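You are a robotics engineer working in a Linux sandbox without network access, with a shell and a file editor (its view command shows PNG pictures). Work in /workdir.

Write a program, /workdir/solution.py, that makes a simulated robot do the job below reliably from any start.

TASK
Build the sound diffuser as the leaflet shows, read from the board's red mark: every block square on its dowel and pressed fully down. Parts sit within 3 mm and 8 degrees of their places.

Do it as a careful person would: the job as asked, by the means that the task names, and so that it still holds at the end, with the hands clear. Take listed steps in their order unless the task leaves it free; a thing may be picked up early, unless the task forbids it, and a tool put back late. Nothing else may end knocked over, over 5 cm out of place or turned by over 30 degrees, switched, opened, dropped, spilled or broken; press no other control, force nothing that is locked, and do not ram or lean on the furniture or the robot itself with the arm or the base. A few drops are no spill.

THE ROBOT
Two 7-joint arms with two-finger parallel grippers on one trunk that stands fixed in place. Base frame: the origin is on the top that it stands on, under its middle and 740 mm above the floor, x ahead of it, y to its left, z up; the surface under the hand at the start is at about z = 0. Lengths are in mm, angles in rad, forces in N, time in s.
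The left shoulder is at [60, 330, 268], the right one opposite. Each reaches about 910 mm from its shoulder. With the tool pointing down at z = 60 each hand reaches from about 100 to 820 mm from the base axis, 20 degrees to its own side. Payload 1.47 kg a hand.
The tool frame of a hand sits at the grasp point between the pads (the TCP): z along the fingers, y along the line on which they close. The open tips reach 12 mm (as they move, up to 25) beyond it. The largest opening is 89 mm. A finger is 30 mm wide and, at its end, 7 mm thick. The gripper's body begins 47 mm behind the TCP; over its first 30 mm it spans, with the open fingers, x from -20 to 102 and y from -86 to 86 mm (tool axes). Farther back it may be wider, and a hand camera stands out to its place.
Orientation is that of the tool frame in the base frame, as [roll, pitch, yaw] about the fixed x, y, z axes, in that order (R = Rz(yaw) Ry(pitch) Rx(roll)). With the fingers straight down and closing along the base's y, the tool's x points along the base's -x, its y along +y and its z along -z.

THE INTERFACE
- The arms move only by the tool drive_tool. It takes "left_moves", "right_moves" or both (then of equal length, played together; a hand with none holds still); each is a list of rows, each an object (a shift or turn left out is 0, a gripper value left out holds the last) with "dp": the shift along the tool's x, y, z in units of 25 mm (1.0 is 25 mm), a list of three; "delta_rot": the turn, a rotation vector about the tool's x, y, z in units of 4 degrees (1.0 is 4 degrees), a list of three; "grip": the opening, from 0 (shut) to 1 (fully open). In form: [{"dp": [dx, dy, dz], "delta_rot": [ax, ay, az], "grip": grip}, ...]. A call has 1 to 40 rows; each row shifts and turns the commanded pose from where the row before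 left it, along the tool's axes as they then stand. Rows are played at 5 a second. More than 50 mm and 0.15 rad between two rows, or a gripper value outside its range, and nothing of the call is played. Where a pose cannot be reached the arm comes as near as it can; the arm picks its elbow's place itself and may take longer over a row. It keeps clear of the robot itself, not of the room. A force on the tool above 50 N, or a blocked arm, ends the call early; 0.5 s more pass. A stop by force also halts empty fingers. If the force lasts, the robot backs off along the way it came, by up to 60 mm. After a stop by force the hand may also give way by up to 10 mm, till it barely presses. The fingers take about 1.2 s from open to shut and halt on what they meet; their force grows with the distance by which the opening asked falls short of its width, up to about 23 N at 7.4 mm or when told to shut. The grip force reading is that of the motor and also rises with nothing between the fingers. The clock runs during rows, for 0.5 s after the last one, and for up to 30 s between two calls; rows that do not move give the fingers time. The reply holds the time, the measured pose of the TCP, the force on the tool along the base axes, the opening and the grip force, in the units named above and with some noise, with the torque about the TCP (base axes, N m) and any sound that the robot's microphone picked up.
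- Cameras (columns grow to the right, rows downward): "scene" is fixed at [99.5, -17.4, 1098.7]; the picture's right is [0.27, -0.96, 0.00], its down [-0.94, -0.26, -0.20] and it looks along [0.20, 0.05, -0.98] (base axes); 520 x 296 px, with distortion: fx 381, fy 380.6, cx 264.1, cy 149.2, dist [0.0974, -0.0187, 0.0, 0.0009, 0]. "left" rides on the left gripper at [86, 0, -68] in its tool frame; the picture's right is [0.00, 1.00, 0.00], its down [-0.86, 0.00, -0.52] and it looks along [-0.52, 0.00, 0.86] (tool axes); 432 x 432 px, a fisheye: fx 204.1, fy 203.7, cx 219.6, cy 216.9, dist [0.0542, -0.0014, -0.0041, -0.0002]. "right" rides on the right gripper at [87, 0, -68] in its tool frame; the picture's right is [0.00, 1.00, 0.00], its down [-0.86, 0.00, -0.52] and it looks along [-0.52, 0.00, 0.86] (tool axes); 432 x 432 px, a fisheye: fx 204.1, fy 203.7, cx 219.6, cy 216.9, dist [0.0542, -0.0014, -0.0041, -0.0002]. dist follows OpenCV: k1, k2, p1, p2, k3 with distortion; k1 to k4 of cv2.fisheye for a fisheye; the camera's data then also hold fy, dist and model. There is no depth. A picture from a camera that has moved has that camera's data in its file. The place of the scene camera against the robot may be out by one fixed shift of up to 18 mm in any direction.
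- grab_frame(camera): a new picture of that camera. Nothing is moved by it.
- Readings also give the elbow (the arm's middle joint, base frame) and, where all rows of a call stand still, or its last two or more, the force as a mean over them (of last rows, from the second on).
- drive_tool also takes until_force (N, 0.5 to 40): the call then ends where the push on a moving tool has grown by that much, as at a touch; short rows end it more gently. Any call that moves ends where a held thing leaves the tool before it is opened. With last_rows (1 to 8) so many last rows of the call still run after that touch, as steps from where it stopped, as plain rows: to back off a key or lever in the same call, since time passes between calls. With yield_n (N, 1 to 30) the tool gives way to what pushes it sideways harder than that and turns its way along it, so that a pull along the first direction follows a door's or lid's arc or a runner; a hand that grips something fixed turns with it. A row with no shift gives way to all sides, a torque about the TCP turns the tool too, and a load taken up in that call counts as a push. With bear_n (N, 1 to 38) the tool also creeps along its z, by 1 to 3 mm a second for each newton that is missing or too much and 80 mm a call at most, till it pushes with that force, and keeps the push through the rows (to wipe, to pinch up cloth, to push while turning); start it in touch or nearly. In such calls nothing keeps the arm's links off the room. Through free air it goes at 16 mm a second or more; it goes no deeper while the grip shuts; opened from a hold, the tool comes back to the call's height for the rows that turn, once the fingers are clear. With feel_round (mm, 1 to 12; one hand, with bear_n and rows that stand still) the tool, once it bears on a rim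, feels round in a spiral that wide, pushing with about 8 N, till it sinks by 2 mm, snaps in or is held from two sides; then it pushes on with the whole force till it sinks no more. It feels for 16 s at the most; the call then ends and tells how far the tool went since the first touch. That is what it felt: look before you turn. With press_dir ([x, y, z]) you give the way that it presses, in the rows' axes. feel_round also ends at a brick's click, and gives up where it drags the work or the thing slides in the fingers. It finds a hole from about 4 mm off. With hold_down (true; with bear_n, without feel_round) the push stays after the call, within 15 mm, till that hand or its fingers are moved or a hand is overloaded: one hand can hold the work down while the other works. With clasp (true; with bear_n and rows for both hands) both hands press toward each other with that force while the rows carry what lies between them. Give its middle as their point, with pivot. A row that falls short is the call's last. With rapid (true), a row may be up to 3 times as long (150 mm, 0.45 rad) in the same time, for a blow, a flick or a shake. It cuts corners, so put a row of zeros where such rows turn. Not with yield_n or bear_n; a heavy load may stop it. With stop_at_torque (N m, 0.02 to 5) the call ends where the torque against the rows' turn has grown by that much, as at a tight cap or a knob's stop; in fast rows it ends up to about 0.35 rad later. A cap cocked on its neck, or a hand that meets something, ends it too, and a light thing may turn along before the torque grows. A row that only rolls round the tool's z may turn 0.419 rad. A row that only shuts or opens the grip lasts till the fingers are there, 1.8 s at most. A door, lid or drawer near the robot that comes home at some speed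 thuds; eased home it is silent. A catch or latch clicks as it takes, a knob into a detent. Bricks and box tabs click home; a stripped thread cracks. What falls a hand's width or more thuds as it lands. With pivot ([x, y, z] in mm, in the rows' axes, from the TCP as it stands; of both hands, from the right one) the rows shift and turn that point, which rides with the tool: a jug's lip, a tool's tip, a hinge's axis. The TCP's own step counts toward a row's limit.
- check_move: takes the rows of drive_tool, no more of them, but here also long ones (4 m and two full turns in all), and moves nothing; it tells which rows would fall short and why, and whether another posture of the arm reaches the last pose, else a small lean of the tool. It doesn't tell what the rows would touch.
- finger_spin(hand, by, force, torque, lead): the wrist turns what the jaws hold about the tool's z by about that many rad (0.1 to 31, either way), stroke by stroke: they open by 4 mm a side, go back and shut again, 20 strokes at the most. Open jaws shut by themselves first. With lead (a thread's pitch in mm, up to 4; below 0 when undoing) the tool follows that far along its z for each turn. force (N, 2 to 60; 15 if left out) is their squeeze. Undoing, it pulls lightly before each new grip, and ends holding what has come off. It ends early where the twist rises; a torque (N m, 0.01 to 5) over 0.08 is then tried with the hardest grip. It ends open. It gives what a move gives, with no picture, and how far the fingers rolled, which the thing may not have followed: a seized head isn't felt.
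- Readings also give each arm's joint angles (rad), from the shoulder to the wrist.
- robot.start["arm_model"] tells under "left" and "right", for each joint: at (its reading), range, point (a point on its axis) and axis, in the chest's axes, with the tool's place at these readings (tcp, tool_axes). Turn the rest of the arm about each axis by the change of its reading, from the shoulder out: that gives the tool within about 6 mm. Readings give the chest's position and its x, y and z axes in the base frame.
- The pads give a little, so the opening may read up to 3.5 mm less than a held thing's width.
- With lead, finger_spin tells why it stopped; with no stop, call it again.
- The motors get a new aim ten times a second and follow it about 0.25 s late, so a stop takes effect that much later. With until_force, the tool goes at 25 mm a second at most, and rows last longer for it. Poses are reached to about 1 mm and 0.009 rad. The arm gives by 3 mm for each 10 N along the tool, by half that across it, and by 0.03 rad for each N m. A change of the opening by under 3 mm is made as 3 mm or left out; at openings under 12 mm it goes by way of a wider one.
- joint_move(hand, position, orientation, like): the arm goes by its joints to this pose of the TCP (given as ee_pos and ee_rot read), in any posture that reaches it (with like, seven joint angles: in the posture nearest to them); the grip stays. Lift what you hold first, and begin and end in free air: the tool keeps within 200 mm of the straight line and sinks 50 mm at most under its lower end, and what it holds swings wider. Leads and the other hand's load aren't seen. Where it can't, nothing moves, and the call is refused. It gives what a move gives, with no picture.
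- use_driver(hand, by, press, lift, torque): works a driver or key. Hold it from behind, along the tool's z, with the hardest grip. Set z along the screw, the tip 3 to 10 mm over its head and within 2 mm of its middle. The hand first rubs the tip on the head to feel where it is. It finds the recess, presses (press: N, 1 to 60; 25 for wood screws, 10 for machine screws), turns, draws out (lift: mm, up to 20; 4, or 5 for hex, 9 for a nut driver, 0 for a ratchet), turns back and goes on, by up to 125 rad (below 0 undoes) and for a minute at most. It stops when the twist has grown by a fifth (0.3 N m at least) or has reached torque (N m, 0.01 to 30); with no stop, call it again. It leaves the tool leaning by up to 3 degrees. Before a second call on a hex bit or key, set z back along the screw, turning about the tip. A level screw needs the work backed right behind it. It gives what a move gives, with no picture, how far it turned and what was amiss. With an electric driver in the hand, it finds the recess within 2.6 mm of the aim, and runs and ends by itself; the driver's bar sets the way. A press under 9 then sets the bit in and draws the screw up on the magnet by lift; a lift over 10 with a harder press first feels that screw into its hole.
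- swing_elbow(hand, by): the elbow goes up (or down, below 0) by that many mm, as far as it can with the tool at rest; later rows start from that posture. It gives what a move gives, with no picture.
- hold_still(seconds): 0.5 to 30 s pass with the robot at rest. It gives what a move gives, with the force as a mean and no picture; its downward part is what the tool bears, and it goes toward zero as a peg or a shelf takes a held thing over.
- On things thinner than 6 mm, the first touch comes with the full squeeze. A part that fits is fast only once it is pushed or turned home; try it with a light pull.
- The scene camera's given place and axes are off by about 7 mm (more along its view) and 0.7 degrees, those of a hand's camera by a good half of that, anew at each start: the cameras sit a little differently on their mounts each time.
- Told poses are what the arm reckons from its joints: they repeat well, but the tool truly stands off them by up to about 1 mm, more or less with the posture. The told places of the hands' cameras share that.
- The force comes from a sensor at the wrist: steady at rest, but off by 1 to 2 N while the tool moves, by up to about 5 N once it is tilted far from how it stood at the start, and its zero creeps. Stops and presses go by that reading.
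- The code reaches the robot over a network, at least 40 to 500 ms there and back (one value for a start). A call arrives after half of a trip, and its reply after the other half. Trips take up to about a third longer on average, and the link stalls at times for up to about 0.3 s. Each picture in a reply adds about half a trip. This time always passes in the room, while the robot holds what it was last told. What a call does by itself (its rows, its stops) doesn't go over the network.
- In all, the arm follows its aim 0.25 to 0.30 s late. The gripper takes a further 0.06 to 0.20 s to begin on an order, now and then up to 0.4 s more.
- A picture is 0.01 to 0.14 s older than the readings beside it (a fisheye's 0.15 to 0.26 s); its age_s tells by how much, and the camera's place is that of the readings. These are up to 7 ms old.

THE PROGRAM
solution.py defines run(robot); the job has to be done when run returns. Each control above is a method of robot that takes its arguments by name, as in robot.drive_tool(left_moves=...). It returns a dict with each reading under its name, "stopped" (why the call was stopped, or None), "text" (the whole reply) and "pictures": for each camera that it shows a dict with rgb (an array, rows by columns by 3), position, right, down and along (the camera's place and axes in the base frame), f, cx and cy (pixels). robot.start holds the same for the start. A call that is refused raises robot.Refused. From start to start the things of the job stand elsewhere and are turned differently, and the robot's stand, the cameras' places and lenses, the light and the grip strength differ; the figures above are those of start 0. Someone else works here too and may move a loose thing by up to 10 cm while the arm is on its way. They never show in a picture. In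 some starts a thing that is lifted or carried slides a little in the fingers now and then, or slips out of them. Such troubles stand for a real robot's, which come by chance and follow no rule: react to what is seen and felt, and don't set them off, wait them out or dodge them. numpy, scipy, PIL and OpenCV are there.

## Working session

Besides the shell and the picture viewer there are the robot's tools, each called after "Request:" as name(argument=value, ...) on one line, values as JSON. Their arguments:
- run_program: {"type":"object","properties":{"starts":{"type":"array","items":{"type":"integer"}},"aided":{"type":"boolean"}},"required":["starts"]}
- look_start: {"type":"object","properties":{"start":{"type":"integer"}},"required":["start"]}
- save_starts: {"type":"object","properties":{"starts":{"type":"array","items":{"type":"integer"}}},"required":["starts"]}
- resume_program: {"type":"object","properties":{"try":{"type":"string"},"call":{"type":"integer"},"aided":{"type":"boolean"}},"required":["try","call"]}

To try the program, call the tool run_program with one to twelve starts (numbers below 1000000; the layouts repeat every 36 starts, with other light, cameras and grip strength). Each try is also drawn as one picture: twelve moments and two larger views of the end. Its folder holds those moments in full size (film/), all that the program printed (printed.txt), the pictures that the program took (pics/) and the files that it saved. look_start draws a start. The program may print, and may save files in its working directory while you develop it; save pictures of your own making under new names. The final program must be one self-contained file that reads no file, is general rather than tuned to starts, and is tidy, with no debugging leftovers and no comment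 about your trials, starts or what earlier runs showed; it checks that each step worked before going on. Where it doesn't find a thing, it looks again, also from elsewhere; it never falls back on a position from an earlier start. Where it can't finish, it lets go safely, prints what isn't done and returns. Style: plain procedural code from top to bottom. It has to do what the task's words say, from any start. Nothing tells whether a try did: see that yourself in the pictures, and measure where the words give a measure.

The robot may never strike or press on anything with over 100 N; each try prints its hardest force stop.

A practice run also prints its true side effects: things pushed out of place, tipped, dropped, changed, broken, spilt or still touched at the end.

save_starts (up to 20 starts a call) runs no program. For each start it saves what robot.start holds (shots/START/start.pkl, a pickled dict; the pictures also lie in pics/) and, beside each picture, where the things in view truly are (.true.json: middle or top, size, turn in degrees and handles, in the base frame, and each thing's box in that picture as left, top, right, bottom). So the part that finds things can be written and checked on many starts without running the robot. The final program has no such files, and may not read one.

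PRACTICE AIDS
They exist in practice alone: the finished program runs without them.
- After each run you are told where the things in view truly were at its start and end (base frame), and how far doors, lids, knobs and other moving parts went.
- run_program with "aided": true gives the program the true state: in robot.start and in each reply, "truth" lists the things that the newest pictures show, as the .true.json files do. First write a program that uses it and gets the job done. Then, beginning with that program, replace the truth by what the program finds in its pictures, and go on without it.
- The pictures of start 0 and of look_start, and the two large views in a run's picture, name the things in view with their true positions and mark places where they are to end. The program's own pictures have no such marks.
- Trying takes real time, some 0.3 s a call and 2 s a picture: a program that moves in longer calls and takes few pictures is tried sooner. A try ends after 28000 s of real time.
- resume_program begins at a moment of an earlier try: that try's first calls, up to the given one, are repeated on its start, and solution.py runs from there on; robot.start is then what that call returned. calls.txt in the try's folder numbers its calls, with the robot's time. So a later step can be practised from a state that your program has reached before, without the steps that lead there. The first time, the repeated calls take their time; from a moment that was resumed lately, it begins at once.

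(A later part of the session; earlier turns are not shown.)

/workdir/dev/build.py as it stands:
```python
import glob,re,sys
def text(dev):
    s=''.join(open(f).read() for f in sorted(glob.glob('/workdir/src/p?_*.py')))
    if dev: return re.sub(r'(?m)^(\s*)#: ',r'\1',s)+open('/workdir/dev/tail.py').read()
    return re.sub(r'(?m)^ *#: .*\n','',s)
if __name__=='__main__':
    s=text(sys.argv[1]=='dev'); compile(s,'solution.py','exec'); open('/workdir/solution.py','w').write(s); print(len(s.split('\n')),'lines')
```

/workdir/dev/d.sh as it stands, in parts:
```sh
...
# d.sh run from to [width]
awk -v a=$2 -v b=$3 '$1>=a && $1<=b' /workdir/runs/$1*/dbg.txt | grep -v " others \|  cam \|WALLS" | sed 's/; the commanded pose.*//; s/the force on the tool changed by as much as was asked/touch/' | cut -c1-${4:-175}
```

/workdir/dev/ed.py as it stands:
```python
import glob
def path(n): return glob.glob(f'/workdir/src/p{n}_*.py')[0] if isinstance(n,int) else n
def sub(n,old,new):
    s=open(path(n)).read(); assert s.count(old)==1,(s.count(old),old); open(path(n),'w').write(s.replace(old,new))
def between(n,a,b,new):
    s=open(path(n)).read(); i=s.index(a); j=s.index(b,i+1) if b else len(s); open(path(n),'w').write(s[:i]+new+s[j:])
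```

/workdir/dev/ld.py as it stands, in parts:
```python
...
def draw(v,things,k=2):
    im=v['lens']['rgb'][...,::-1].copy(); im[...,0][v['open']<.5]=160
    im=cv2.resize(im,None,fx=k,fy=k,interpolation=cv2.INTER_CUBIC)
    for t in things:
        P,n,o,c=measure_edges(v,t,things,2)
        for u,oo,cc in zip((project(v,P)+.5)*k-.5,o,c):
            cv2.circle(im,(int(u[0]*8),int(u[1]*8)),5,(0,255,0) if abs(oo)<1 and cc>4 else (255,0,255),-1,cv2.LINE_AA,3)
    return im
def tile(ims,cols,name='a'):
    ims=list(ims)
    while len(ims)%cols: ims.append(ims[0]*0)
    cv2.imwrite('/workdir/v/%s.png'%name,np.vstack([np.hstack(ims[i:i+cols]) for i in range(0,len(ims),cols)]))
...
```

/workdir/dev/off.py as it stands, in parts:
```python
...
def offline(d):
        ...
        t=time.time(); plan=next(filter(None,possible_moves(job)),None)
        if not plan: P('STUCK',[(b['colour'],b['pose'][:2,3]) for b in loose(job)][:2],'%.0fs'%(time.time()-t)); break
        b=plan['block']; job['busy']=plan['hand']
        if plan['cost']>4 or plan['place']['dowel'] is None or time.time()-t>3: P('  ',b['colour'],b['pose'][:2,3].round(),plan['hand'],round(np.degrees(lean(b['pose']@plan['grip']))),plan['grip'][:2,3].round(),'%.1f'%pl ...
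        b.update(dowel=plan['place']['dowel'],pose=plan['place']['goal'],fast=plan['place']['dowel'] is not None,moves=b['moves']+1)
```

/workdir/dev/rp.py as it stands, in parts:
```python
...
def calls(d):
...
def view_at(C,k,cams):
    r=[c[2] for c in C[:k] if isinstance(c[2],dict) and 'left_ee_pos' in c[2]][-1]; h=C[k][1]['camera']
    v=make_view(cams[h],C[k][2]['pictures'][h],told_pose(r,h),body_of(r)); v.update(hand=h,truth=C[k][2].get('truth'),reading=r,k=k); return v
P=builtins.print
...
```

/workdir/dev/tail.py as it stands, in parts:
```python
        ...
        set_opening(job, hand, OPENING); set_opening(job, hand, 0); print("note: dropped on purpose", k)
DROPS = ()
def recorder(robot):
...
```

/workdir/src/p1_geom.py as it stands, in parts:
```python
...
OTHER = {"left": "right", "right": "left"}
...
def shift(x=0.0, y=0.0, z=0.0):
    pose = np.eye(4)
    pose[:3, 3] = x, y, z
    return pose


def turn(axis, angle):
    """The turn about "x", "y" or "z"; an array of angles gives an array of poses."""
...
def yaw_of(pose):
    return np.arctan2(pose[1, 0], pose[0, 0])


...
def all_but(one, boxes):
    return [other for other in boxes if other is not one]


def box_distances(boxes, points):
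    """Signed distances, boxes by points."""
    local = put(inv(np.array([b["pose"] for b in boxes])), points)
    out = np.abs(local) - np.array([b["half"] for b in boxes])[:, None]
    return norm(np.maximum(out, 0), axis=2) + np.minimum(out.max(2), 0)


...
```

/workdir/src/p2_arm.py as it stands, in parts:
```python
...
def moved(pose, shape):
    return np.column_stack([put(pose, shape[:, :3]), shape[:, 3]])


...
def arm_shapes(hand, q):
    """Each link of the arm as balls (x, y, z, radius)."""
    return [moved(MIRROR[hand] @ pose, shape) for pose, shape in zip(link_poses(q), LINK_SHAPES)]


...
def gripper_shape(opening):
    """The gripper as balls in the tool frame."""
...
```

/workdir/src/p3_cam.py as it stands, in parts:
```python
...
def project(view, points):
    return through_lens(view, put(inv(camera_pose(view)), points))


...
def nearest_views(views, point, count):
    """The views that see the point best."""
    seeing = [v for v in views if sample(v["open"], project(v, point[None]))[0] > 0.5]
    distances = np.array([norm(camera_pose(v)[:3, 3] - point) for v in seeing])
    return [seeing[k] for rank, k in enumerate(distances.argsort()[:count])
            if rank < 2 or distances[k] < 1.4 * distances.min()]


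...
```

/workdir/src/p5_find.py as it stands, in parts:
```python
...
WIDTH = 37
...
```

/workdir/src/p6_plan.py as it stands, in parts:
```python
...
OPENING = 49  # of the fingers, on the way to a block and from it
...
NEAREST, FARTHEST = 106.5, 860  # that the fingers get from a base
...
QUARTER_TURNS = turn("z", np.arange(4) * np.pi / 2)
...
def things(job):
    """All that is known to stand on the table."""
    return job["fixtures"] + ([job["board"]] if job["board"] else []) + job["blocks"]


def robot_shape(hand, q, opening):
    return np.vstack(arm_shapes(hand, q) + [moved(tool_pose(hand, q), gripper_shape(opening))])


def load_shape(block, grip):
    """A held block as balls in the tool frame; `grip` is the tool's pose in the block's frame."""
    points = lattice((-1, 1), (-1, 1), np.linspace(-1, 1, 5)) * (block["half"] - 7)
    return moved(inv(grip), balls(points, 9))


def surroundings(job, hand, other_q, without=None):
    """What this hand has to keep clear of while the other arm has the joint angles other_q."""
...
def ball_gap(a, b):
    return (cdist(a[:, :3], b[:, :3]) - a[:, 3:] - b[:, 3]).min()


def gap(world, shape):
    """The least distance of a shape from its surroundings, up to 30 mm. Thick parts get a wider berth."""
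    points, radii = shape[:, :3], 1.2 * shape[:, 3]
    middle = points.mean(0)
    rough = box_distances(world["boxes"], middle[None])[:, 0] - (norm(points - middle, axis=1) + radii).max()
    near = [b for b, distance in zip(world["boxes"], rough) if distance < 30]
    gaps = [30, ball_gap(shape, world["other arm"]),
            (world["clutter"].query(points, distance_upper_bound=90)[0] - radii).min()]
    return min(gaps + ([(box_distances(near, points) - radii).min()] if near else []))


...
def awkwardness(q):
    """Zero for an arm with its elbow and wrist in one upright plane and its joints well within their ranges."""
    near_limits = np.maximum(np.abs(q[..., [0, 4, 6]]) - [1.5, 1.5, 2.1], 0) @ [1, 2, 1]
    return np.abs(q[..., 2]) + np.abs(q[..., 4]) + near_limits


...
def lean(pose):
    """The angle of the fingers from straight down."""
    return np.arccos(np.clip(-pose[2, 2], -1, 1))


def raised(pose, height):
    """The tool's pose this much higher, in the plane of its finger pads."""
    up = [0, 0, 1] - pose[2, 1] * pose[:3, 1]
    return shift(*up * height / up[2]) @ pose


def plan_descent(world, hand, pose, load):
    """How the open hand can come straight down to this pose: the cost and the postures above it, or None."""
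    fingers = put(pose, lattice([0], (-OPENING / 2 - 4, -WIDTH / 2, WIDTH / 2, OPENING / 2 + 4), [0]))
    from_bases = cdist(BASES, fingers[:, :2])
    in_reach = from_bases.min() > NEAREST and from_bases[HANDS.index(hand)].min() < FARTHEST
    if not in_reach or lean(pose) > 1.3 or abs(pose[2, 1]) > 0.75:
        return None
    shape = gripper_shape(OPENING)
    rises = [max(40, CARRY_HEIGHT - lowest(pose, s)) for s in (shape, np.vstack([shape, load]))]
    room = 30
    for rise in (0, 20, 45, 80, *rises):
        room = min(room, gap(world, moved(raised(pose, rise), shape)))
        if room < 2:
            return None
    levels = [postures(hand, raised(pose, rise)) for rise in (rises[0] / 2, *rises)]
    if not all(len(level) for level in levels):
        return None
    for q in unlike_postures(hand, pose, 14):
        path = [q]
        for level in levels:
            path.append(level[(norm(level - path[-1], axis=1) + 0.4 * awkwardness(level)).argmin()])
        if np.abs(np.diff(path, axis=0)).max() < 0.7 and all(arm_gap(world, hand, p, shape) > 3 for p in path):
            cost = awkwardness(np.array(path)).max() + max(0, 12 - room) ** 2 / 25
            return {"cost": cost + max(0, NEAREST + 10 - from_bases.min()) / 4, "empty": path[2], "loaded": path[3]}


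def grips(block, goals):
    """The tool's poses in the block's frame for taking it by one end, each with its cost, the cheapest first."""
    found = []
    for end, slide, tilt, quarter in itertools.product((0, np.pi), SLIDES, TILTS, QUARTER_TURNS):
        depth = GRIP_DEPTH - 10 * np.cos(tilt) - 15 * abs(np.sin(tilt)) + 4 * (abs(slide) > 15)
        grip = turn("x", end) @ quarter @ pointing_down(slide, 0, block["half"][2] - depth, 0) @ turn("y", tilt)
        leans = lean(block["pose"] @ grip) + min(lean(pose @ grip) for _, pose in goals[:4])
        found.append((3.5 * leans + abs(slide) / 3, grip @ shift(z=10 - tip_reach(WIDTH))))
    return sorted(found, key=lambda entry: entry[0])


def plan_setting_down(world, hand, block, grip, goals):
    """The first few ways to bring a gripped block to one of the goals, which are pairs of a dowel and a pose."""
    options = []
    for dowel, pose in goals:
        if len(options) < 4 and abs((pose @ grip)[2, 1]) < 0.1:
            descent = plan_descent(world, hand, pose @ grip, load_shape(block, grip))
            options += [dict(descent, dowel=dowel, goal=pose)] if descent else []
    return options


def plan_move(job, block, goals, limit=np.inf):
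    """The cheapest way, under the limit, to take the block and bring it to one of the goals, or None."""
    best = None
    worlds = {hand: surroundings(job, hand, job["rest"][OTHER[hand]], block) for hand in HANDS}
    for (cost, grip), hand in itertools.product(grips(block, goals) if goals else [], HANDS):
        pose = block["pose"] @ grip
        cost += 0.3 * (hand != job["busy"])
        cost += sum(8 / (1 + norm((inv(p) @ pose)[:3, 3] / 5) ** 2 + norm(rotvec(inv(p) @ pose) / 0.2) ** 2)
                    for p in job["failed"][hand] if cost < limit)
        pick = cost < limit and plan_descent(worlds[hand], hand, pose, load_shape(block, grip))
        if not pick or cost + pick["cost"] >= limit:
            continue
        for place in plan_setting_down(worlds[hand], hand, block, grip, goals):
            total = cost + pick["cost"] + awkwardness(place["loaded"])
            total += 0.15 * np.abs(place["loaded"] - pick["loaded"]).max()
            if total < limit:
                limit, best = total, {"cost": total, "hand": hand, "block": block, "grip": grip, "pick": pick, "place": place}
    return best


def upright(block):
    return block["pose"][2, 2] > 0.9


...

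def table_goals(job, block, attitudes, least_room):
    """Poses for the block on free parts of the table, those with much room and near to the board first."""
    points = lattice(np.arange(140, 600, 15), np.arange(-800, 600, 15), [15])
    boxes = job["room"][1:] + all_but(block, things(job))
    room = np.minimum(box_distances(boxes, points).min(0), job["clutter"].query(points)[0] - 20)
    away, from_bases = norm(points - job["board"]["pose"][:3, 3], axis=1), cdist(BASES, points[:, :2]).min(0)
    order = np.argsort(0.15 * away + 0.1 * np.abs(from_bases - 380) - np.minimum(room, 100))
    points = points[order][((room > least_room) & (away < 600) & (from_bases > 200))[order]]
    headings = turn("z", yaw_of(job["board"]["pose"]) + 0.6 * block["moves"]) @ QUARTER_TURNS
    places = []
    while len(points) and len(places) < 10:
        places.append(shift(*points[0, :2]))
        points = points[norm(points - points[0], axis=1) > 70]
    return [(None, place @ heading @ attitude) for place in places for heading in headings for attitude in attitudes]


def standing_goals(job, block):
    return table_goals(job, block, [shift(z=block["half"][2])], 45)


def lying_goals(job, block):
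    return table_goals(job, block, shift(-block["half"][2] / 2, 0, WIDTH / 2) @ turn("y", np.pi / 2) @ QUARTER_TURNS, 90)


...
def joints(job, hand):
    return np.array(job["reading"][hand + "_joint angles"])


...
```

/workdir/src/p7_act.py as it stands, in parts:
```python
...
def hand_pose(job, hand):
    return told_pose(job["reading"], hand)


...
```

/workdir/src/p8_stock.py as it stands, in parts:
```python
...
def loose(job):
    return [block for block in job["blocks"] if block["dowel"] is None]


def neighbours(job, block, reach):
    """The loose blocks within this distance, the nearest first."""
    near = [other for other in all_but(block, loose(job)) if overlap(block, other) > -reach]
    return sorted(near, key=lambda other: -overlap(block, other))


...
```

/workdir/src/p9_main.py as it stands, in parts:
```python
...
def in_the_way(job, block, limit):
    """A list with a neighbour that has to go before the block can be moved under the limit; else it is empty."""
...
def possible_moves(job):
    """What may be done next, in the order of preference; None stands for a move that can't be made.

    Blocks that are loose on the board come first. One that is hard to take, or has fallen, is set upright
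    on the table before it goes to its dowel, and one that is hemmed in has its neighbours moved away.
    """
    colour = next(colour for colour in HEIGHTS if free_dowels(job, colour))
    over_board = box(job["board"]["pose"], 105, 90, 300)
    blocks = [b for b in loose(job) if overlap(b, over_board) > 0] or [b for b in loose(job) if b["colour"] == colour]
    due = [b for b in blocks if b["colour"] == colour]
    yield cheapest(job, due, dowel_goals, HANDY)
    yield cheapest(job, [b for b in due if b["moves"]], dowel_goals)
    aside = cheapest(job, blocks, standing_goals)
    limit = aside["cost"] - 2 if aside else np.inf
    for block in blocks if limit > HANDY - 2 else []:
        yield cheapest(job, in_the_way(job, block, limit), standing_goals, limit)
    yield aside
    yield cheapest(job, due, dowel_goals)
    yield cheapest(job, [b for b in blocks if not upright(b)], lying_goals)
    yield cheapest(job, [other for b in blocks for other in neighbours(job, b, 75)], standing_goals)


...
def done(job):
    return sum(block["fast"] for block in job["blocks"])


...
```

```bash
cd /workdir/runs; grep -l "head pan" 02*/dbg.txt; grep -n -B14 -A12 "leant" 02[01]_*/dbg.txt | grep -v "text: every\|others" | sed 's/dbg.txt.[0-9]*.//; s/; the commanded pose.*//; s/the force on the tool changed by as much as was asked/touch/' | cut -c1-190
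```

```text
021_start86/dbg.txt
020_start55/462 p102 816s move left [382.46 -225.38 32.31] err [-0.56 -0.22 0.19] [0.04 0.01 -0.10] F (-0.20 0.30 0.10) False
020_start55/463 p102 817s closed 36.70 (-0.30 0.30 0.20)
020_start55/464 p102 819s move left [381.80 -225.50 38.50] err [0.90 -0.30 -0.40] [-0.00 -0.00 -0.00] F (-0.20 0.50 -0.30) False
020_start55/465 p102 821s move left [382.70 -225.80 182.13] err [-0.60 0.90 0.17] [-0.00 -0.00 -0.00] F (-0.10 0.40 -0.40) False
020_start55/466 p102 823s travel left [449.83 -116.58 162.26] [0.71 0.44 0.24 1.69 -0.31 0.99 -2.34] dq 0.01 None
020_start55/467 p102 825s travel left [483.46 -2.87 158.95] [0.40 0.45 0.38 1.65 -0.29 1.27 -2.35] dq 0.02 None
020_start55/468 p102 827s travel left [487.67 106.10 173.76] [0.09 0.47 0.53 1.61 -0.26 1.54 -2.36] dq 0.00 None
020_start55/469 p102 828s travel left [469.58 205.69 205.78] [-0.22 0.49 0.68 1.57 -0.24 1.81 -2.36] dq 0.01 None
020_start55/470 p102 829s travel left [484.03 250.01 181.68] [-0.49 0.63 0.78 1.54 -0.13 1.80 -2.28] dq 0.01 None
020_start55/471 p102 830s travel left [498.97 299.66 174.18] [-0.77 0.77 0.89 1.50 -0.03 1.78 -2.19] dq 0.01 None
020_start55/472 p102 832s travel left [512.94 361.83 183.34] [-1.04 0.91 0.99 1.47 0.07 1.77 -2.10] dq 0.01 None
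020_start55/473 p102 833s travel left [518.15 443.04 207.40] [-1.31 1.05 1.09 1.44 0.17 1.76 -2.02] dq 0.01 None
020_start55/475 p103 834s grip d [-0.31 0.45 -0.23] [0.00 0.50 0.01] cert 0.51 (0.94 64) False
020_start55/476 p103 842s   text: the left wrist leant on something, up to 9 N | stopped in row 13 (left hand): touch
020_start55/476 p103 842s move left [518.50 442.55 54.24] err [-0.10 0.55 3.56] [-0.16 -0.15 0.07] F (-1.10 0.00 1.40) True
020_start55/478 p103 845s move left [518.40 443.10 173.45] err [-0.80 -0.10 0.45] [0.11 -0.03 0.00] F (-1.20 0.00 0.10) False
020_start55/478 p103 845s PLAN teal [515.00 430.47 27.08] left 0.22 [-0.00 0.00 31.77] cost 0.79 to 17 [203.16 145.58 48.91]
020_start55/479 p103 848s travel left [637.01 404.87 355.53] [-0.57 0.08 0.36 1.71 0.29 1.02 -1.06] dq 0.02 None
020_start55/480 p103 850s travel left [514.97 430.77 170.98] [-0.29 0.05 0.08 2.15 -0.00 0.94 -0.45] dq 0.20 None
020_start55/483 p104 852s refit teal [514.99 429.37] d [-0.01 -1.10] -0.24 support 1.00 64 true [-0.11 -0.35 0.92]
020_start55/484 p104 856s move left [514.92 429.52 93.85] err [0.38 -0.02 -0.45] [-0.21 0.24 0.31] F (0.10 0.10 0.20) False
020_start55/486 p105 857s refit teal [514.52 429.25] d [-0.46 -0.11] 0.10 support 0.98 64 true [-0.52 -0.14 0.92]
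020_start55/487 p105 859s move left [514.44 429.34 58.85] err [-0.64 -0.34 -0.45] [0.14 0.45 -0.30] F (-0.10 0.30 0.10) False
```

```bash
cd /workdir/dev; cat > q19.py <<'E'
from off import *
job,V=offline('020_start55')
C=calls('020_start55'); r=C[476][2]; job['reading']=r; q=joints(job,'left'); P(q,hand_pose(job,'left'))
P([b['pose'][:3,3] for b in job['room']], job['fixtures'][-1]['pose'][:3,3])
job['blocks']=[]
w=surroundings(job,'left',joints(job,'right'))
for i,l in enumerate(arm_shapes('left',q)+[moved(hand_pose(job,'left'),gripper_shape(37))]):
    d,k=w['clutter'].query(l[:,:3]); j=(d-l[:,3]).argmin(); D=box_distances(w['boxes'],l[:,:3])-l[:,3]
    P(i,'%.0f'%(d-l[:,3]).min(),l[j],w['clutter'].data[k[j]],'box',np.unravel_index(D.argmin(),D.shape)[0],'%.0f'%D.min())
ims=[]
for v in nearest_views(V,np.array([480,560,100.]),3):
    im=draw(v,[],1); pts=job['clutter'].data; pts=pts[norm(pts[:,:2]-[480,560],axis=1)<250][::6]
    im2=im.copy()
    for u in project(v,pts): im2[int(u[1])%432,int(u[0])%432]=(0,0,255)
    for l in arm_shapes('left',q)[5:]:
        for u in project(v,l[:,:3]): cv2.circle(im2,(int(u[0]),int(u[1])),2,(0,255,0),-1)
    ims+= [im2]
ims.append(draw(view_at(C,475,job['cameras']),[],1))
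tile(ims,2)
E
python3 q19.py; grep "PLAN\|STOCK\|WALLS" ../runs/020_start55/dbg.txt | awk '$1>400 && $1<480' | cut -c1-170
```

```text
  guess beige [448.83  35.01  15.45] 0.3502361463849453
  guess grey [ 366.39 -113.56   52.98] 0.4861214989285813
[-1.21  1.25  0.92  1.42  0.04  1.61 -2.18] [[ -0.08  -0.97  -0.22 518.4 ]
 [ -0.34   0.23  -0.91 443.1 ]
 [  0.94  -0.    -0.35  57.8 ]
 [  0.     0.     0.     1.  ]]
[array([    0.,     0., -2000.]), array([2741.,    0.,    0.]), array([    0., -2485.,     0.])] [680.56 117.7   90.  ]
0 254 [ 60. 330.   8.  46.] [252. 560.  12.] box 7 -50
1 270 [ 60. 330. 168.  48.] [260. 556.  68.] box 7 108
2 244 [126.42 507.66 331.44  48.  ] [272. 560.  84.] box 10 208
3 181 [163.46 618.85 274.49  45.  ] [272. 564.  84.] box 0 229
4 141 [375.15 662.05 264.71  42.  ] [436. 660.  92.] box 0 223
5 9 [480.52 691.04 141.8   40.  ] [516. 692. 108.] box 0 102
6 6 [571.04 664.51 141.62  42.  ] [564. 688. 100.] box 0 72
7 45 [515.09 545.1   85.75  30.  ] [456. 584.  60.] box 0 32
440 p96 766s WALLS 733.00 -481.00
440 p96 766s STOCK 10 board [273.73 114.10] 166.40 placed 9 blocks 19 clutter 7983
452 p100 795s PLAN teal [407.76 -240.66 19.12] left 20.43 [-13.41 0.00 29.90] cost 9.88 to None [515.00 430.00 27.50]
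478 p103 845s PLAN teal [515.00 430.47 27.08] left 0.22 [-0.00 0.00 31.77] cost 0.79 to 17 [203.16 145.58 48.91]
```

View /workdir/v/a.png

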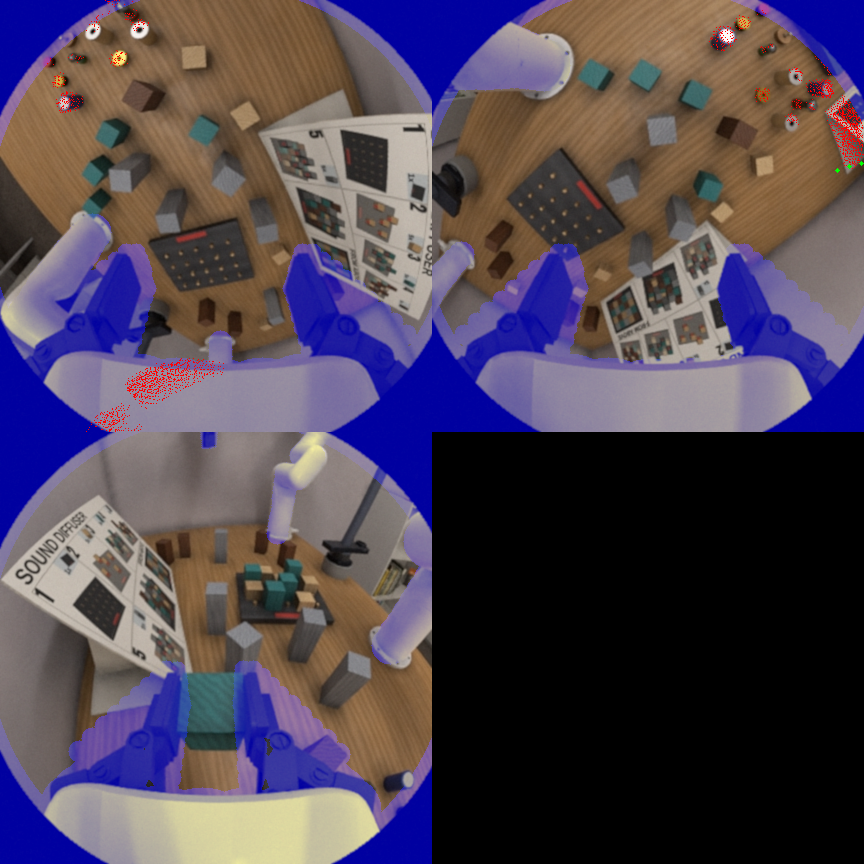

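```bash
cd /workdir/dev; cat > e_e.py <<'E'
from ed import *
between(6,'''            cost = awkwardness(np.array(path)).max()''','def grips(','''            berth = clutter_gap(world, robot_shape(hand, q, OPENING) * [1, 1, 1, 2.5])
            cost = awkwardness(np.array(path)).max() + max(0, -berth) / 15 + max(0, NEAREST + 10 - from_bases.min()) / 4
            return {"cost": cost, "squeeze": max(0, 12 - room) ** 2 / 25, "empty": path[2], "loaded": path[3]}


''')
sub(6,'''    gaps = [30, ball_gap(shape, world["other arm"]),
            (world["clutter"].query(points, distance_upper_bound=90)[0] - radii).min()]
''','''    gaps = [30, ball_gap(shape, world["other arm"]), clutter_gap(world, shape * [1, 1, 1, 1.4])]
''')
sub(6,'''def gap(world, shape):''','''def clutter_gap(world, shape):
    return (world["clutter"].query(shape[:, :3], distance_upper_bound=shape[:, 3].max() + 30)[0] - shape[:, 3]).min()


def gap(world, shape):''')
between(6,'''        if not pick or cost + pick''','def upright','''        cost += pick["cost"] + pick["squeeze"] if pick else np.inf
        for place in plan_setting_down(worlds[hand], hand, block, grip, goals) if cost < limit else []:
            total = cost + place["cost"] + 0.15 * np.abs(place["loaded"] - pick["loaded"]).max()
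            if total < limit:
                best = {"cost": total, "hand": hand, "block": block, "grip": grip, "pick": pick, "place": place}
                limit = total
    return best


''')
sub(6,'len(options) < 4 and','len(options) < 6 and')
sub('/workdir/dev/tail.py','DROPS = ()','DROPS = (1, 4, 7, 10, 13, 16, 19)')
E
python3 e_e.py && python3 build.py dev && (timeout 560 python3 off.py 018_start41 018_start63  018_start36 018_start39 018_start37 021_start78 021_start79 021_start80 021_start81 021_start82 > /tmp/o1.txt 2>&1 & timeout 560 python3 off.py 018_start48 018_start57 020_start55 018_start47 018_start40 021_start85 021_start86 021_start87 021_start88 021_start89 > /tmp/o2.txt 2>&1; wait; cat /tmp/o1.txt /tmp/o2.txt | grep -v guess | sed 's/ \[0\.[0-9 .]*\] [0-9]*s$//')
```

```text
1558 lines
018_start41 20
   beige [ 123. -255.] right 25 [28.  0.] 14.6 None [ 185. -680.] 1s
018_start63 20
   beige [ 162. -328.] right 35 [30.  0.] 14.3 None [ 305. -365.] 2s
018_start36 20
   grey [284. 267.] left 0 [ 0. -0.] 0.4 None [515. 370.] 2s
   beige [168. 302.] left 25 [ -0. -12.] 6.1 7 [389. 126.] 0s
   grey [ 165. -238.] right 12 [3. 0.] 5.8 19 [400.  13.] 1s
018_start39 20
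   beige [571. 249.] left 3 [0. 0.] 4.8 7 [228.  48.] 1s
   teal [ 79. 235.] left 25 [ -0. -18.] 11.6 None [260. 190.] 2s
   grey [182. 380.] left 12 [ 0. -3.] 6.6 19 [342.  48.] 2s
018_start37 20
   beige [ 473. -445.] right 25 [ 0. -6.] 4.2 18 [ 377. -236.] 1s
   beige [372.  11.] right 0 [ 0. -6.] 5.1 7 [ 420. -124.] 0s
021_start78 20
   beige [ 204. -560.] right 12 [ 0. -3.] 6.4 1 [ 214. -353.] 3s
   teal [ 294. -102.] left 12 [ 3. -0.] 2.1 9 [ 290. -349.] 5s
   teal [ 476. -589.] right 12 [ 0. -3.] 5.0 4 [ 253. -389.] 1s
   brown [ 476. -279.] left 25 [0. 6.] 4.0 8 [ 291. -387.] 10s
   brown [ 456. -359.] right 0 [ 0. -0.] 4.8 5 [ 252. -351.] 8s
   brown [  88. -552.] right 12 [ 0. -3.] 4.8 3 [ 210. -277.] 2s
   grey [ 471. -709.] right 0 [-0. -0.] 4.6 0 [ 215. -391.] 1s
021_start79 20
   beige [ 396. -503.] right 12 [3. 0.] 5.4 12 [ 249. -338.] 2s
   beige [  82. -194.] right 12 [3. 0.] 8.7 None [380.  25.] 6s
   teal [260.  -5.] right 0 [0. 0.] 3.3 2 [ 322. -222.] 4s
   teal [ 371. -657.] right 0 [ 0. -0.] 3.3 9 [ 286. -299.] 4s
   teal [172.  -9.] right 0 [0. 0.] 3.6 15 [ 363. -335.] 3s
   brown [ 442. -124.] right 0 [-0.  0.] 3.2 3 [ 360. -221.] 5s
   brown [ 319. -529.] right 0 [0. 0.] 3.3 5 [ 285. -261.] 3s
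   brown [ 248. -634.] right 0 [ 0. -0.] 4.9 16 [ 250. -376.] 3s
   brown [  82. -498.] right 12 [ 0. -3.] 5.0 8 [ 248. -300.] 1s
   grey [348. -97.] right 0 [0. 0.] 3.2 6 [ 323. -260.] 7s
   grey [ 448. -265.] right 0 [ 0. -0.] 3.3 0 [ 246. -224.] 6s
   grey [ 471. -560.] right 0 [ 0. -0.] 3.3 11 [ 362. -297.] 5s
   grey [499.  55.] right 0 [-0.  0.] 3.3 19 [ 364. -373.] 4s
021_start80 20
021_start81 20
   brown [213.  32.] left 0 [ 0. -0.] 3.3 None [ 275. -140.] 5s
   brown [174. 100.] left 0 [-0. -0.] 3.2 None [200. 100.] 3s
STUCK [('teal', array([202.6 , 228.17])), ('teal', array([429.62, 444.92]))] 2s
021_start82 20
   beige [342. 140.] right 0 [0. 0.] 3.4 7 [378.   1.] 5s
   beige [473.  83.] right 0 [-0.  0.] 3.4 1 [300.  33.] 4s
   brown [ 144. -199.] right 12 [3. 0.] 5.8 None [140. -50.] 10s
   grey [ 300. -259.] right 0 [ 0. -0.] 3.4 None [ 440. -380.] 9s
   beige [ 192. -274.] left 12 [3. 0.] 6.3 18 [ 348. -116.] 2s
   teal [229. 158.] left 0 [0. 0.] 3.4 4 [264.  -8.] 5s
   teal [395. 214.] left 0 [ 0. -0.] 3.4 2 [337.  36.] 3s
   brown [492. -57.] right 0 [-0.  0.] 3.3 3 [375.  38.] 5s
   brown [140. -50.] right 0 [ 0. -0.] 3.3 5 [302.  -5.] 3s
   grey [137.  68.] right 0 [0. 0.] 3.3 0 [262.  30.] 3s
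   grey [ 81. 201.] left 12 [-3. -0.] 6.9 19 [ 386. -113.] 1s
018_start48 20
   beige [311. 431.] left 0 [0. 0.] 4.2 12 [349. 114.] 2s
   grey [292. 244.] right 0 [0. 0.] 0.5 None [ 500. -260.] 4s
   teal [196. 422.] left 12 [3. 0.] 7.6 None [ 365. -230.] 7s
   teal [ 78. 213.] left 25 [ 0. -6.] 7.7 None [245. 250.] 2s
   brown [235.  44.] right 0 [0. 0.] 0.1 3 [472.   9.] 3s
   brown [484. 308.] left 0 [ 0. -0.] 4.1 14 [355.  38.] 1s
   grey [439. 385.] left 0 [0. 0.] 4.2 19 [320.  -3.] 1s
018_start57 20
   grey [ 73. 204.] left 25 [ 0. -6.] 6.6 None [200. 130.] 3s
   grey [200. 130.] right 0 [0. 0.] 0.4 None [200. 130.] 2s
   grey [200. 130.] right 0 [0. 0.] 0.1 None [200. 130.] 2s
   grey [200. 130.] right 0 [0. 0.] 0.1 None [200. 130.] 2s
   grey [200. 130.] right 0 [ 0. -0.] 0.1 None [200. 130.] 2s
   grey [200. 130.] right 0 [ 0. -0.] 0.1 None [200. 130.] 3s
   grey [200. 130.] right 0 [ 0. -0.] 0.1 None [200. 130.] 2s
   grey [200. 130.] right 0 [-0. -0.] 0.1 None [200. 130.] 2s
   grey [200. 130.] right 0 [-0. -0.] 0.1 None [200. 130.] 2s
   grey [200. 130.] right 0 [-0.  0.] 0.1 None [200. 130.] 3s
   grey [200. 130.] right 0 [-0.  0.] 0.1 None [200. 130.] 2s
   grey [200. 130.] right 0 [0. 0.] 0.1 None [200. 130.] 3s
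   grey [200. 130.] right 0 [0. 0.] 0.1 None [200. 130.] 2s
   grey [200. 130.] right 0 [0. 0.] 0.1 None [200. 130.] 2s
   grey [200. 130.] right 0 [ 0. -0.] 0.1 None [200. 130.] 3s
   grey [200. 130.] right 0 [ 0. -0.] 0.1 None [200. 130.] 3s
   grey [200. 130.] right 0 [ 0. -0.] 0.1 None [200. 130.] 3s
   grey [200. 130.] right 0 [-0. -0.] 0.1 None [200. 130.] 2s
   grey [200. 130.] right 0 [-0. -0.] 0.1 None [200. 130.] 2s
   grey [200. 130.] right 0 [-0. -0.] 0.1 None [200. 130.] 3s
   grey [200. 130.] right 0 [-0.  0.] 0.1 None [200. 130.] 2s
   grey [200. 130.] right 0 [-0.  0.] 0.1 None [200. 130.] 2s
   grey [200. 130.] right 0 [0. 0.] 0.1 None [200. 130.] 2s
   grey [200. 130.] right 0 [0. 0.] 0.1 None [200. 130.] 2s
   grey [200. 130.] right 0 [0. 0.] 0.1 None [200. 130.] 2s
   grey [200. 130.] right 0 [ 0. -0.] 0.1 None [200. 130.] 2s
020_start55 20
   beige [516. 362.] left 0 [-6.  0.] 5.3 18 [194. 108.] 0s
   grey [300. 390.] left 0 [0. 0.] 0.2 None [275. -65.] 2s
018_start47 20
   teal [ 86. 417.] left 25 [24.  0.] 9.8 None [350. 265.] 1s
018_start40 20
   beige [ 349. -117.] left 12 [-3. -0.] 5.8 12 [310.  64.] 0s
   teal [149. 376.] left 35 [8. 0.] 7.2 None [185. -20.] 1s
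021_start85 20
   brown [ 264. -110.] left 0 [ 0. -0.] 0.1 None [155.  -5.] 6s
021_start86 20
   beige [ 379. -289.] right 0 [ 0. -0.] 4.1 18 [129.  15.] 1s
   grey [565. 386.] left 0 [ 0. -0.] 0.4 None [395. 115.] 2s
   teal [476. -24.] left 12 [ 0. -3.] 5.1 15 [176. -11.] 1s
   teal [144. 242.] left 25 [ 0. -6.] 6.4 17 [119.  51.] 1s
021_start87 20
   grey [ 465. -183.] left 0 [-0. -0.] 0.2 None [155.  25.] 1s
021_start88 20
   beige [398. 188.] left 0 [0. 0.] 3.2 7 [217.  11.] 3s
   beige [ 176. -436.] right 25 [ 0. -6.] 6.8 None [ 425. -425.] 4s
   teal [380. 104.] left 0 [ 0. -0.] 3.2 4 [ 232. -102.] 3s
   grey [273. 314.] left 0 [0. 0.] 3.2 None [425. 130.] 5s
   teal [195. 316.] left 25 [6. 0.] 6.4 None [425. 250.] 4s
   brown [ 243. -216.] left 0 [ 0. -0.] 2.9 5 [227. -64.] 4s
   brown [479. -87.] left 0 [ 0. -0.] 2.9 8 [270. -97.] 4s
   brown [ 432. -172.] left 0 [ 0. -0.] 3.0 14 [297. -16.] 3s
   grey [469. -18.] left 0 [ 0. -0.] 3.2 6 [222. -27.] 6s
   grey [425. 130.] left 0 [0. 0.] 2.9 11 [254.  16.] 4s
   grey [ 190. -281.] left 12 [3. 0.] 5.6 0 [ 194. -107.] 2s
021_start89 20
   grey [ 221. -403.] right 12 [3. 0.] 5.2 11 [407. -10.] 1s
```

```bash
cd /workdir/dev; cat > e_f.py <<'E'
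from ed import *
sub(6,'robot_shape(hand, q, OPENING) * [1, 1, 1, 2.5])','np.vstack(arm_shapes(hand, q)[5:]) * [1, 1, 1, 2.5])')
sub(6,'def table_goals(job, block, attitudes, least_room):','def table_goals(job, block, attitudes, least_room, least_way=0):')
sub(6,'''    boxes = job["room"][1:] + all_but(block, things(job))
''','''    points = points[norm(points - block["pose"][:3, 3], axis=1) >= least_way]
    boxes = job["room"][1:] + all_but(block, things(job))
''')
sub(6,'''def lying_goals(job, block):
    return table_goals(job, block, shift(-block["half"][2] / 2, 0, WIDTH / 2) @ turn("y", np.pi / 2) @ QUARTER_TURNS, 90)
''','''def distant_goals(job, block):
    return table_goals(job, block, [shift(z=block["half"][2])], 45, 300)


def lying_goals(job, block):
    on_its_side = shift(-block["half"][2] / 2, 0, WIDTH / 2) @ turn("y", np.pi / 2)
    return table_goals(job, block, on_its_side @ QUARTER_TURNS, 90)
''')
sub(9,'in_the_way(job, block, limit), standing_goals','in_the_way(job, block, limit), distant_goals')
sub(9,'neighbours(job, b, 75)], standing_goals','neighbours(job, b, 75)], distant_goals')
sub('/workdir/dev/off.py',"plan['cost']>4 or","plan['cost']>5.5 or")
sub('/workdir/dev/off.py',"time.time()-t>3","time.time()-t>6")
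sub('/workdir/dev/off.py',"for b in loose(job)][:2]","for b in loose(job)][:2],done(job)")
E
python3 e_f.py && python3 build.py dev && cat > offall.sh <<'E'
(timeout 560 python3 off.py 018_start41 018_start63  018_start36 018_start39 018_start37 021_start78 021_start79 021_start80 021_start81 021_start82 > /tmp/o1.txt 2>&1 & timeout 560 python3 off.py 018_start48 018_start57 020_start55 018_start47 018_start40 021_start85 021_start86 021_start87 021_start88 021_start89 > /tmp/o2.txt 2>&1; wait; cat /tmp/o1.txt /tmp/o2.txt | grep -v guess | sed 's/ \[0\.[0-9 .]*\] [0-9]*s$//' | uniq | head -70)
E
bash offall.sh
```

```text
1564 lines
018_start41 20
   beige [ 123. -255.] right 25 [28.  0.] 14.6 None [ 185. -680.] 1s
018_start63 20
   beige [ 162. -328.] right 35 [30.  0.] 14.3 None [ 305. -365.] 2s
018_start36 20
   grey [284. 267.] left 0 [-0.  0.] 0.1 None [560. 385.] 2s
   beige [168. 302.] left 25 [ -0. -12.] 6.1 18 [363.   9.] 0s
018_start39 20
   teal [ 79. 235.] left 25 [ -0. -18.] 8.7 None [260. 190.] 1s
018_start37 20
021_start78 20
021_start79 20
   beige [  82. -194.] right 12 [3. 0.] 5.5 18 [ 326. -374.] 2s
021_start80 20
021_start81 20
   brown [174. 100.] left 0 [ 0. -0.] 0.2 None [ 275. -185.] 3s
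   brown [213.  32.] left 0 [ 0. -0.] 0.2 None [530. 370.] 2s
STUCK [('teal', array([202.6 , 228.17])), ('teal', array([429.62, 444.92]))] 4 1s
021_start82 20
   brown [ 144. -199.] right 12 [3. 0.] 2.7 None [ 425. -455.] 5s
018_start48 20
   grey [292. 244.] right 0 [0. 0.] 0.2 None [ 500. -260.] 3s
018_start57 20
   grey [ 73. 204.] left 25 [ 0. -6.] 3.8 None [440. -35.] 2s
   beige [145. 260.] left 35 [ -0. -14.] 9.1 None [245. 190.] 1s
   teal [ 181. -309.] right 25 [ 0. -0.] 6.8 4 [ 180. -197.] 1s
020_start55 20
   grey [300. 390.] left 0 [0. 0.] 0.2 None [275. -65.] 2s
018_start47 20
   teal [ 86. 417.] left 25 [24.  0.] 9.8 None [350. 265.] 1s
018_start40 20
   beige [ 349. -117.] left 12 [-3. -0.] 5.8 12 [310.  64.] 0s
   teal [149. 376.] left 35 [8. 0.] 7.2 None [185. -20.] 1s
021_start85 20
   beige [ 173. -190.] right 35 [-0.  8.] 5.6 12 [292.  22.] 1s
021_start86 20
   grey [565. 386.] left 0 [ 0. -0.] 0.1 None [395. 115.] 2s
   teal [144. 242.] left 25 [ 0. -6.] 6.4 17 [119.  51.] 1s
021_start87 20
   grey [ 465. -183.] left 0 [-0. -0.] 0.2 None [155.  25.] 1s
021_start88 20
   teal [195. 316.] left 0 [0. 0.] 6.1 17 [340. -49.] 1s
021_start89 20
```

```bash
cd /workdir/dev; grep "PLAN\|GUESS\|FALLEN\|PRINT" ../runs/021_start81/dbg.txt | awk '$1<300' | cut -c1-150; cat > q18.py <<'E'
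from off import *
for d,xy in (('021_start81',(108,12)),):
  job,V=offline(d)
  b=min(job['blocks'],key=lambda b:norm(b['pose'][:2,3]-xy)); P(d,b['pose'][:3,3],b['pose'][:3,2],np.degrees(yaw_of(b['pose'])),[(o['colour'],o['pose'][:2,3]) for o in neighbours(job,b,130)])
  pts=job['clutter'].data; dd=box_distances([b],pts)[0]; P((dd<60).sum(),pts[dd<60][::max(1,(dd<60).sum()//8)])
  G=standing_goals(job,b); job['blocks']=[b]
  h='left'; w=surroundings(job,h,job['rest'][OTHER[h]],b); n=0
  for c,g in grips(b,G)[:20]:
    pose=b['pose']@g; sh=gripper_shape(OPENING)
    gs=[gap(w,moved(raised(pose,r),sh)) for r in (0,20,45,80,137)]
    if min(gs)>-8: P('%.1f'%c,g[:3,3],round(np.degrees(lean(pose))),np.array(gs).round(),bool(plan_descent(w,h,pose,load_shape(b,g))))
E
python3 q18.py
```

```text
47 p15 80s GUESS beige [106.83 11.10 23.00] [0.05 -0.99 -0.10] 0.43
47 p15 80s FALLEN 3 [107.56 11.53 15.50] [0.01 -0.00 1.00] 0.37 0.15 -0.01 [-0.44 -0.47 0.50]
47 p15 80s FALLEN 3 [105.94 10.37 18.55] [0.05 -0.99 -0.12] 0.12 0.01 0.04 [-2.06 -1.63 3.55]
47 p15 80s PLAN beige [449.32 -248.95 15.00] right 0.00 [0.00 -0.00 19.27] cost 0.13 to 1 [391.03 111.69 36.00]
55 p17 94s PRINT Setback: the beige block isn't where it was
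98 p30 169s GUESS beige [137.51 -24.35 157.39] [-0.03 0.96 0.26] 0.06
98 p30 169s FALLEN 3 [131.98 -27.26 135.97] [0.75 -0.18 -0.64] 0.02 -0.02 0.15 None
98 p30 169s FALLEN 3 [137.43 -24.52 157.19] [-0.05 0.96 0.27] 0.01 -0.09 -0.08 None
101 p31 174s GUESS beige [67.97 285.20 135.83] [0.60 -0.80 0.01] 0.06
101 p31 174s FALLEN 1 [67.97 285.20 135.83] [0.00 0.00 1.00] 0.00 0.15 0.15 None
101 p31 174s FALLEN 1 [67.97 285.20 135.83] [0.60 -0.80 0.01] 0.00 0.15 0.15 None
107 p32 186s GUESS beige [15.84 -398.13 26.79] [-0.57 0.01 0.82] 0.05
107 p32 186s FALLEN 1 [14.92 -368.28 53.77] [0.01 -0.16 0.99] 0.12 0.15 0.15 None
107 p32 186s FALLEN 1 [16.10 -398.66 25.53] [-0.56 0.00 0.83] 0.01 0.15 0.12 None
107 p32 186s PLAN beige [477.51 -325.16 15.00] right 0.00 [0.00 0.00 19.27] cost 0.18 to 1 [390.64 111.71 35.85]
135 p37 245s PLAN beige [463.26 300.06 15.00] left 0.00 [0.00 -0.00 19.27] cost 0.40 to 7 [451.06 51.85 35.27]
162 p42 298s PLAN beige [247.46 -228.69 15.00] left 0.00 [0.00 -0.00 19.27] cost 0.11 to 10 [404.00 28.15 37.51]
190 p47 353s PLAN beige [522.43 356.12 15.00] left 0.00 [0.00 0.00 19.27] cost 0.16 to 12 [320.63 14.34 37.80]
216 p52 402s PRINT Setback: no block that is due can be taken
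250 p62 453s PLAN brown [212.88 31.32 40.00] right 0.00 [-0.00 0.00 44.27] cost 0.26 to None [275.00 -140.00 40.00]
267 p65 492s PLAN beige [107.52 11.31 15.00] right 25.00 [6.03 0.00 23.34] cost 4.18 to 18 [381.11 -44.81 36.24]
292 p70 540s PLAN teal [557.39 -258.85 27.50] right 0.00 [-0.00 0.00 31.77] cost 0.12 to 2 [427.14 100.32 49.44]
  guess beige [106.83  11.1   23.  ] 0.4322751418270497
021_start81 [105.76  10.86  17.7 ] [-0.05  0.98  0.17] 144.57366226071076 [('brown', array([213.42,  31.75])), ('brown', array([173.83,  99.9 ]))]
0 []
4.9 [-2.97 -0.   21.86] 69 [-5.  3. -0.  5. 30.] False
4.9 [-6.03 -0.   23.34] 56 [-4.  3. -0.  7. 30.] False
5.0 [-8.19  0.   23.49] 46 [-3.  1. -1.  8. 30.] False
5.0 [-8.19 -0.   23.49] 46 [-3.  1. -1.  8. 30.] False
5.0 [-10.09   0.    22.77] 37 [-5. -4. -2.  9. 30.] False
5.0 [-10.09  -0.    22.77] 37 [-5. -4. -2.  9. 30.] False
```

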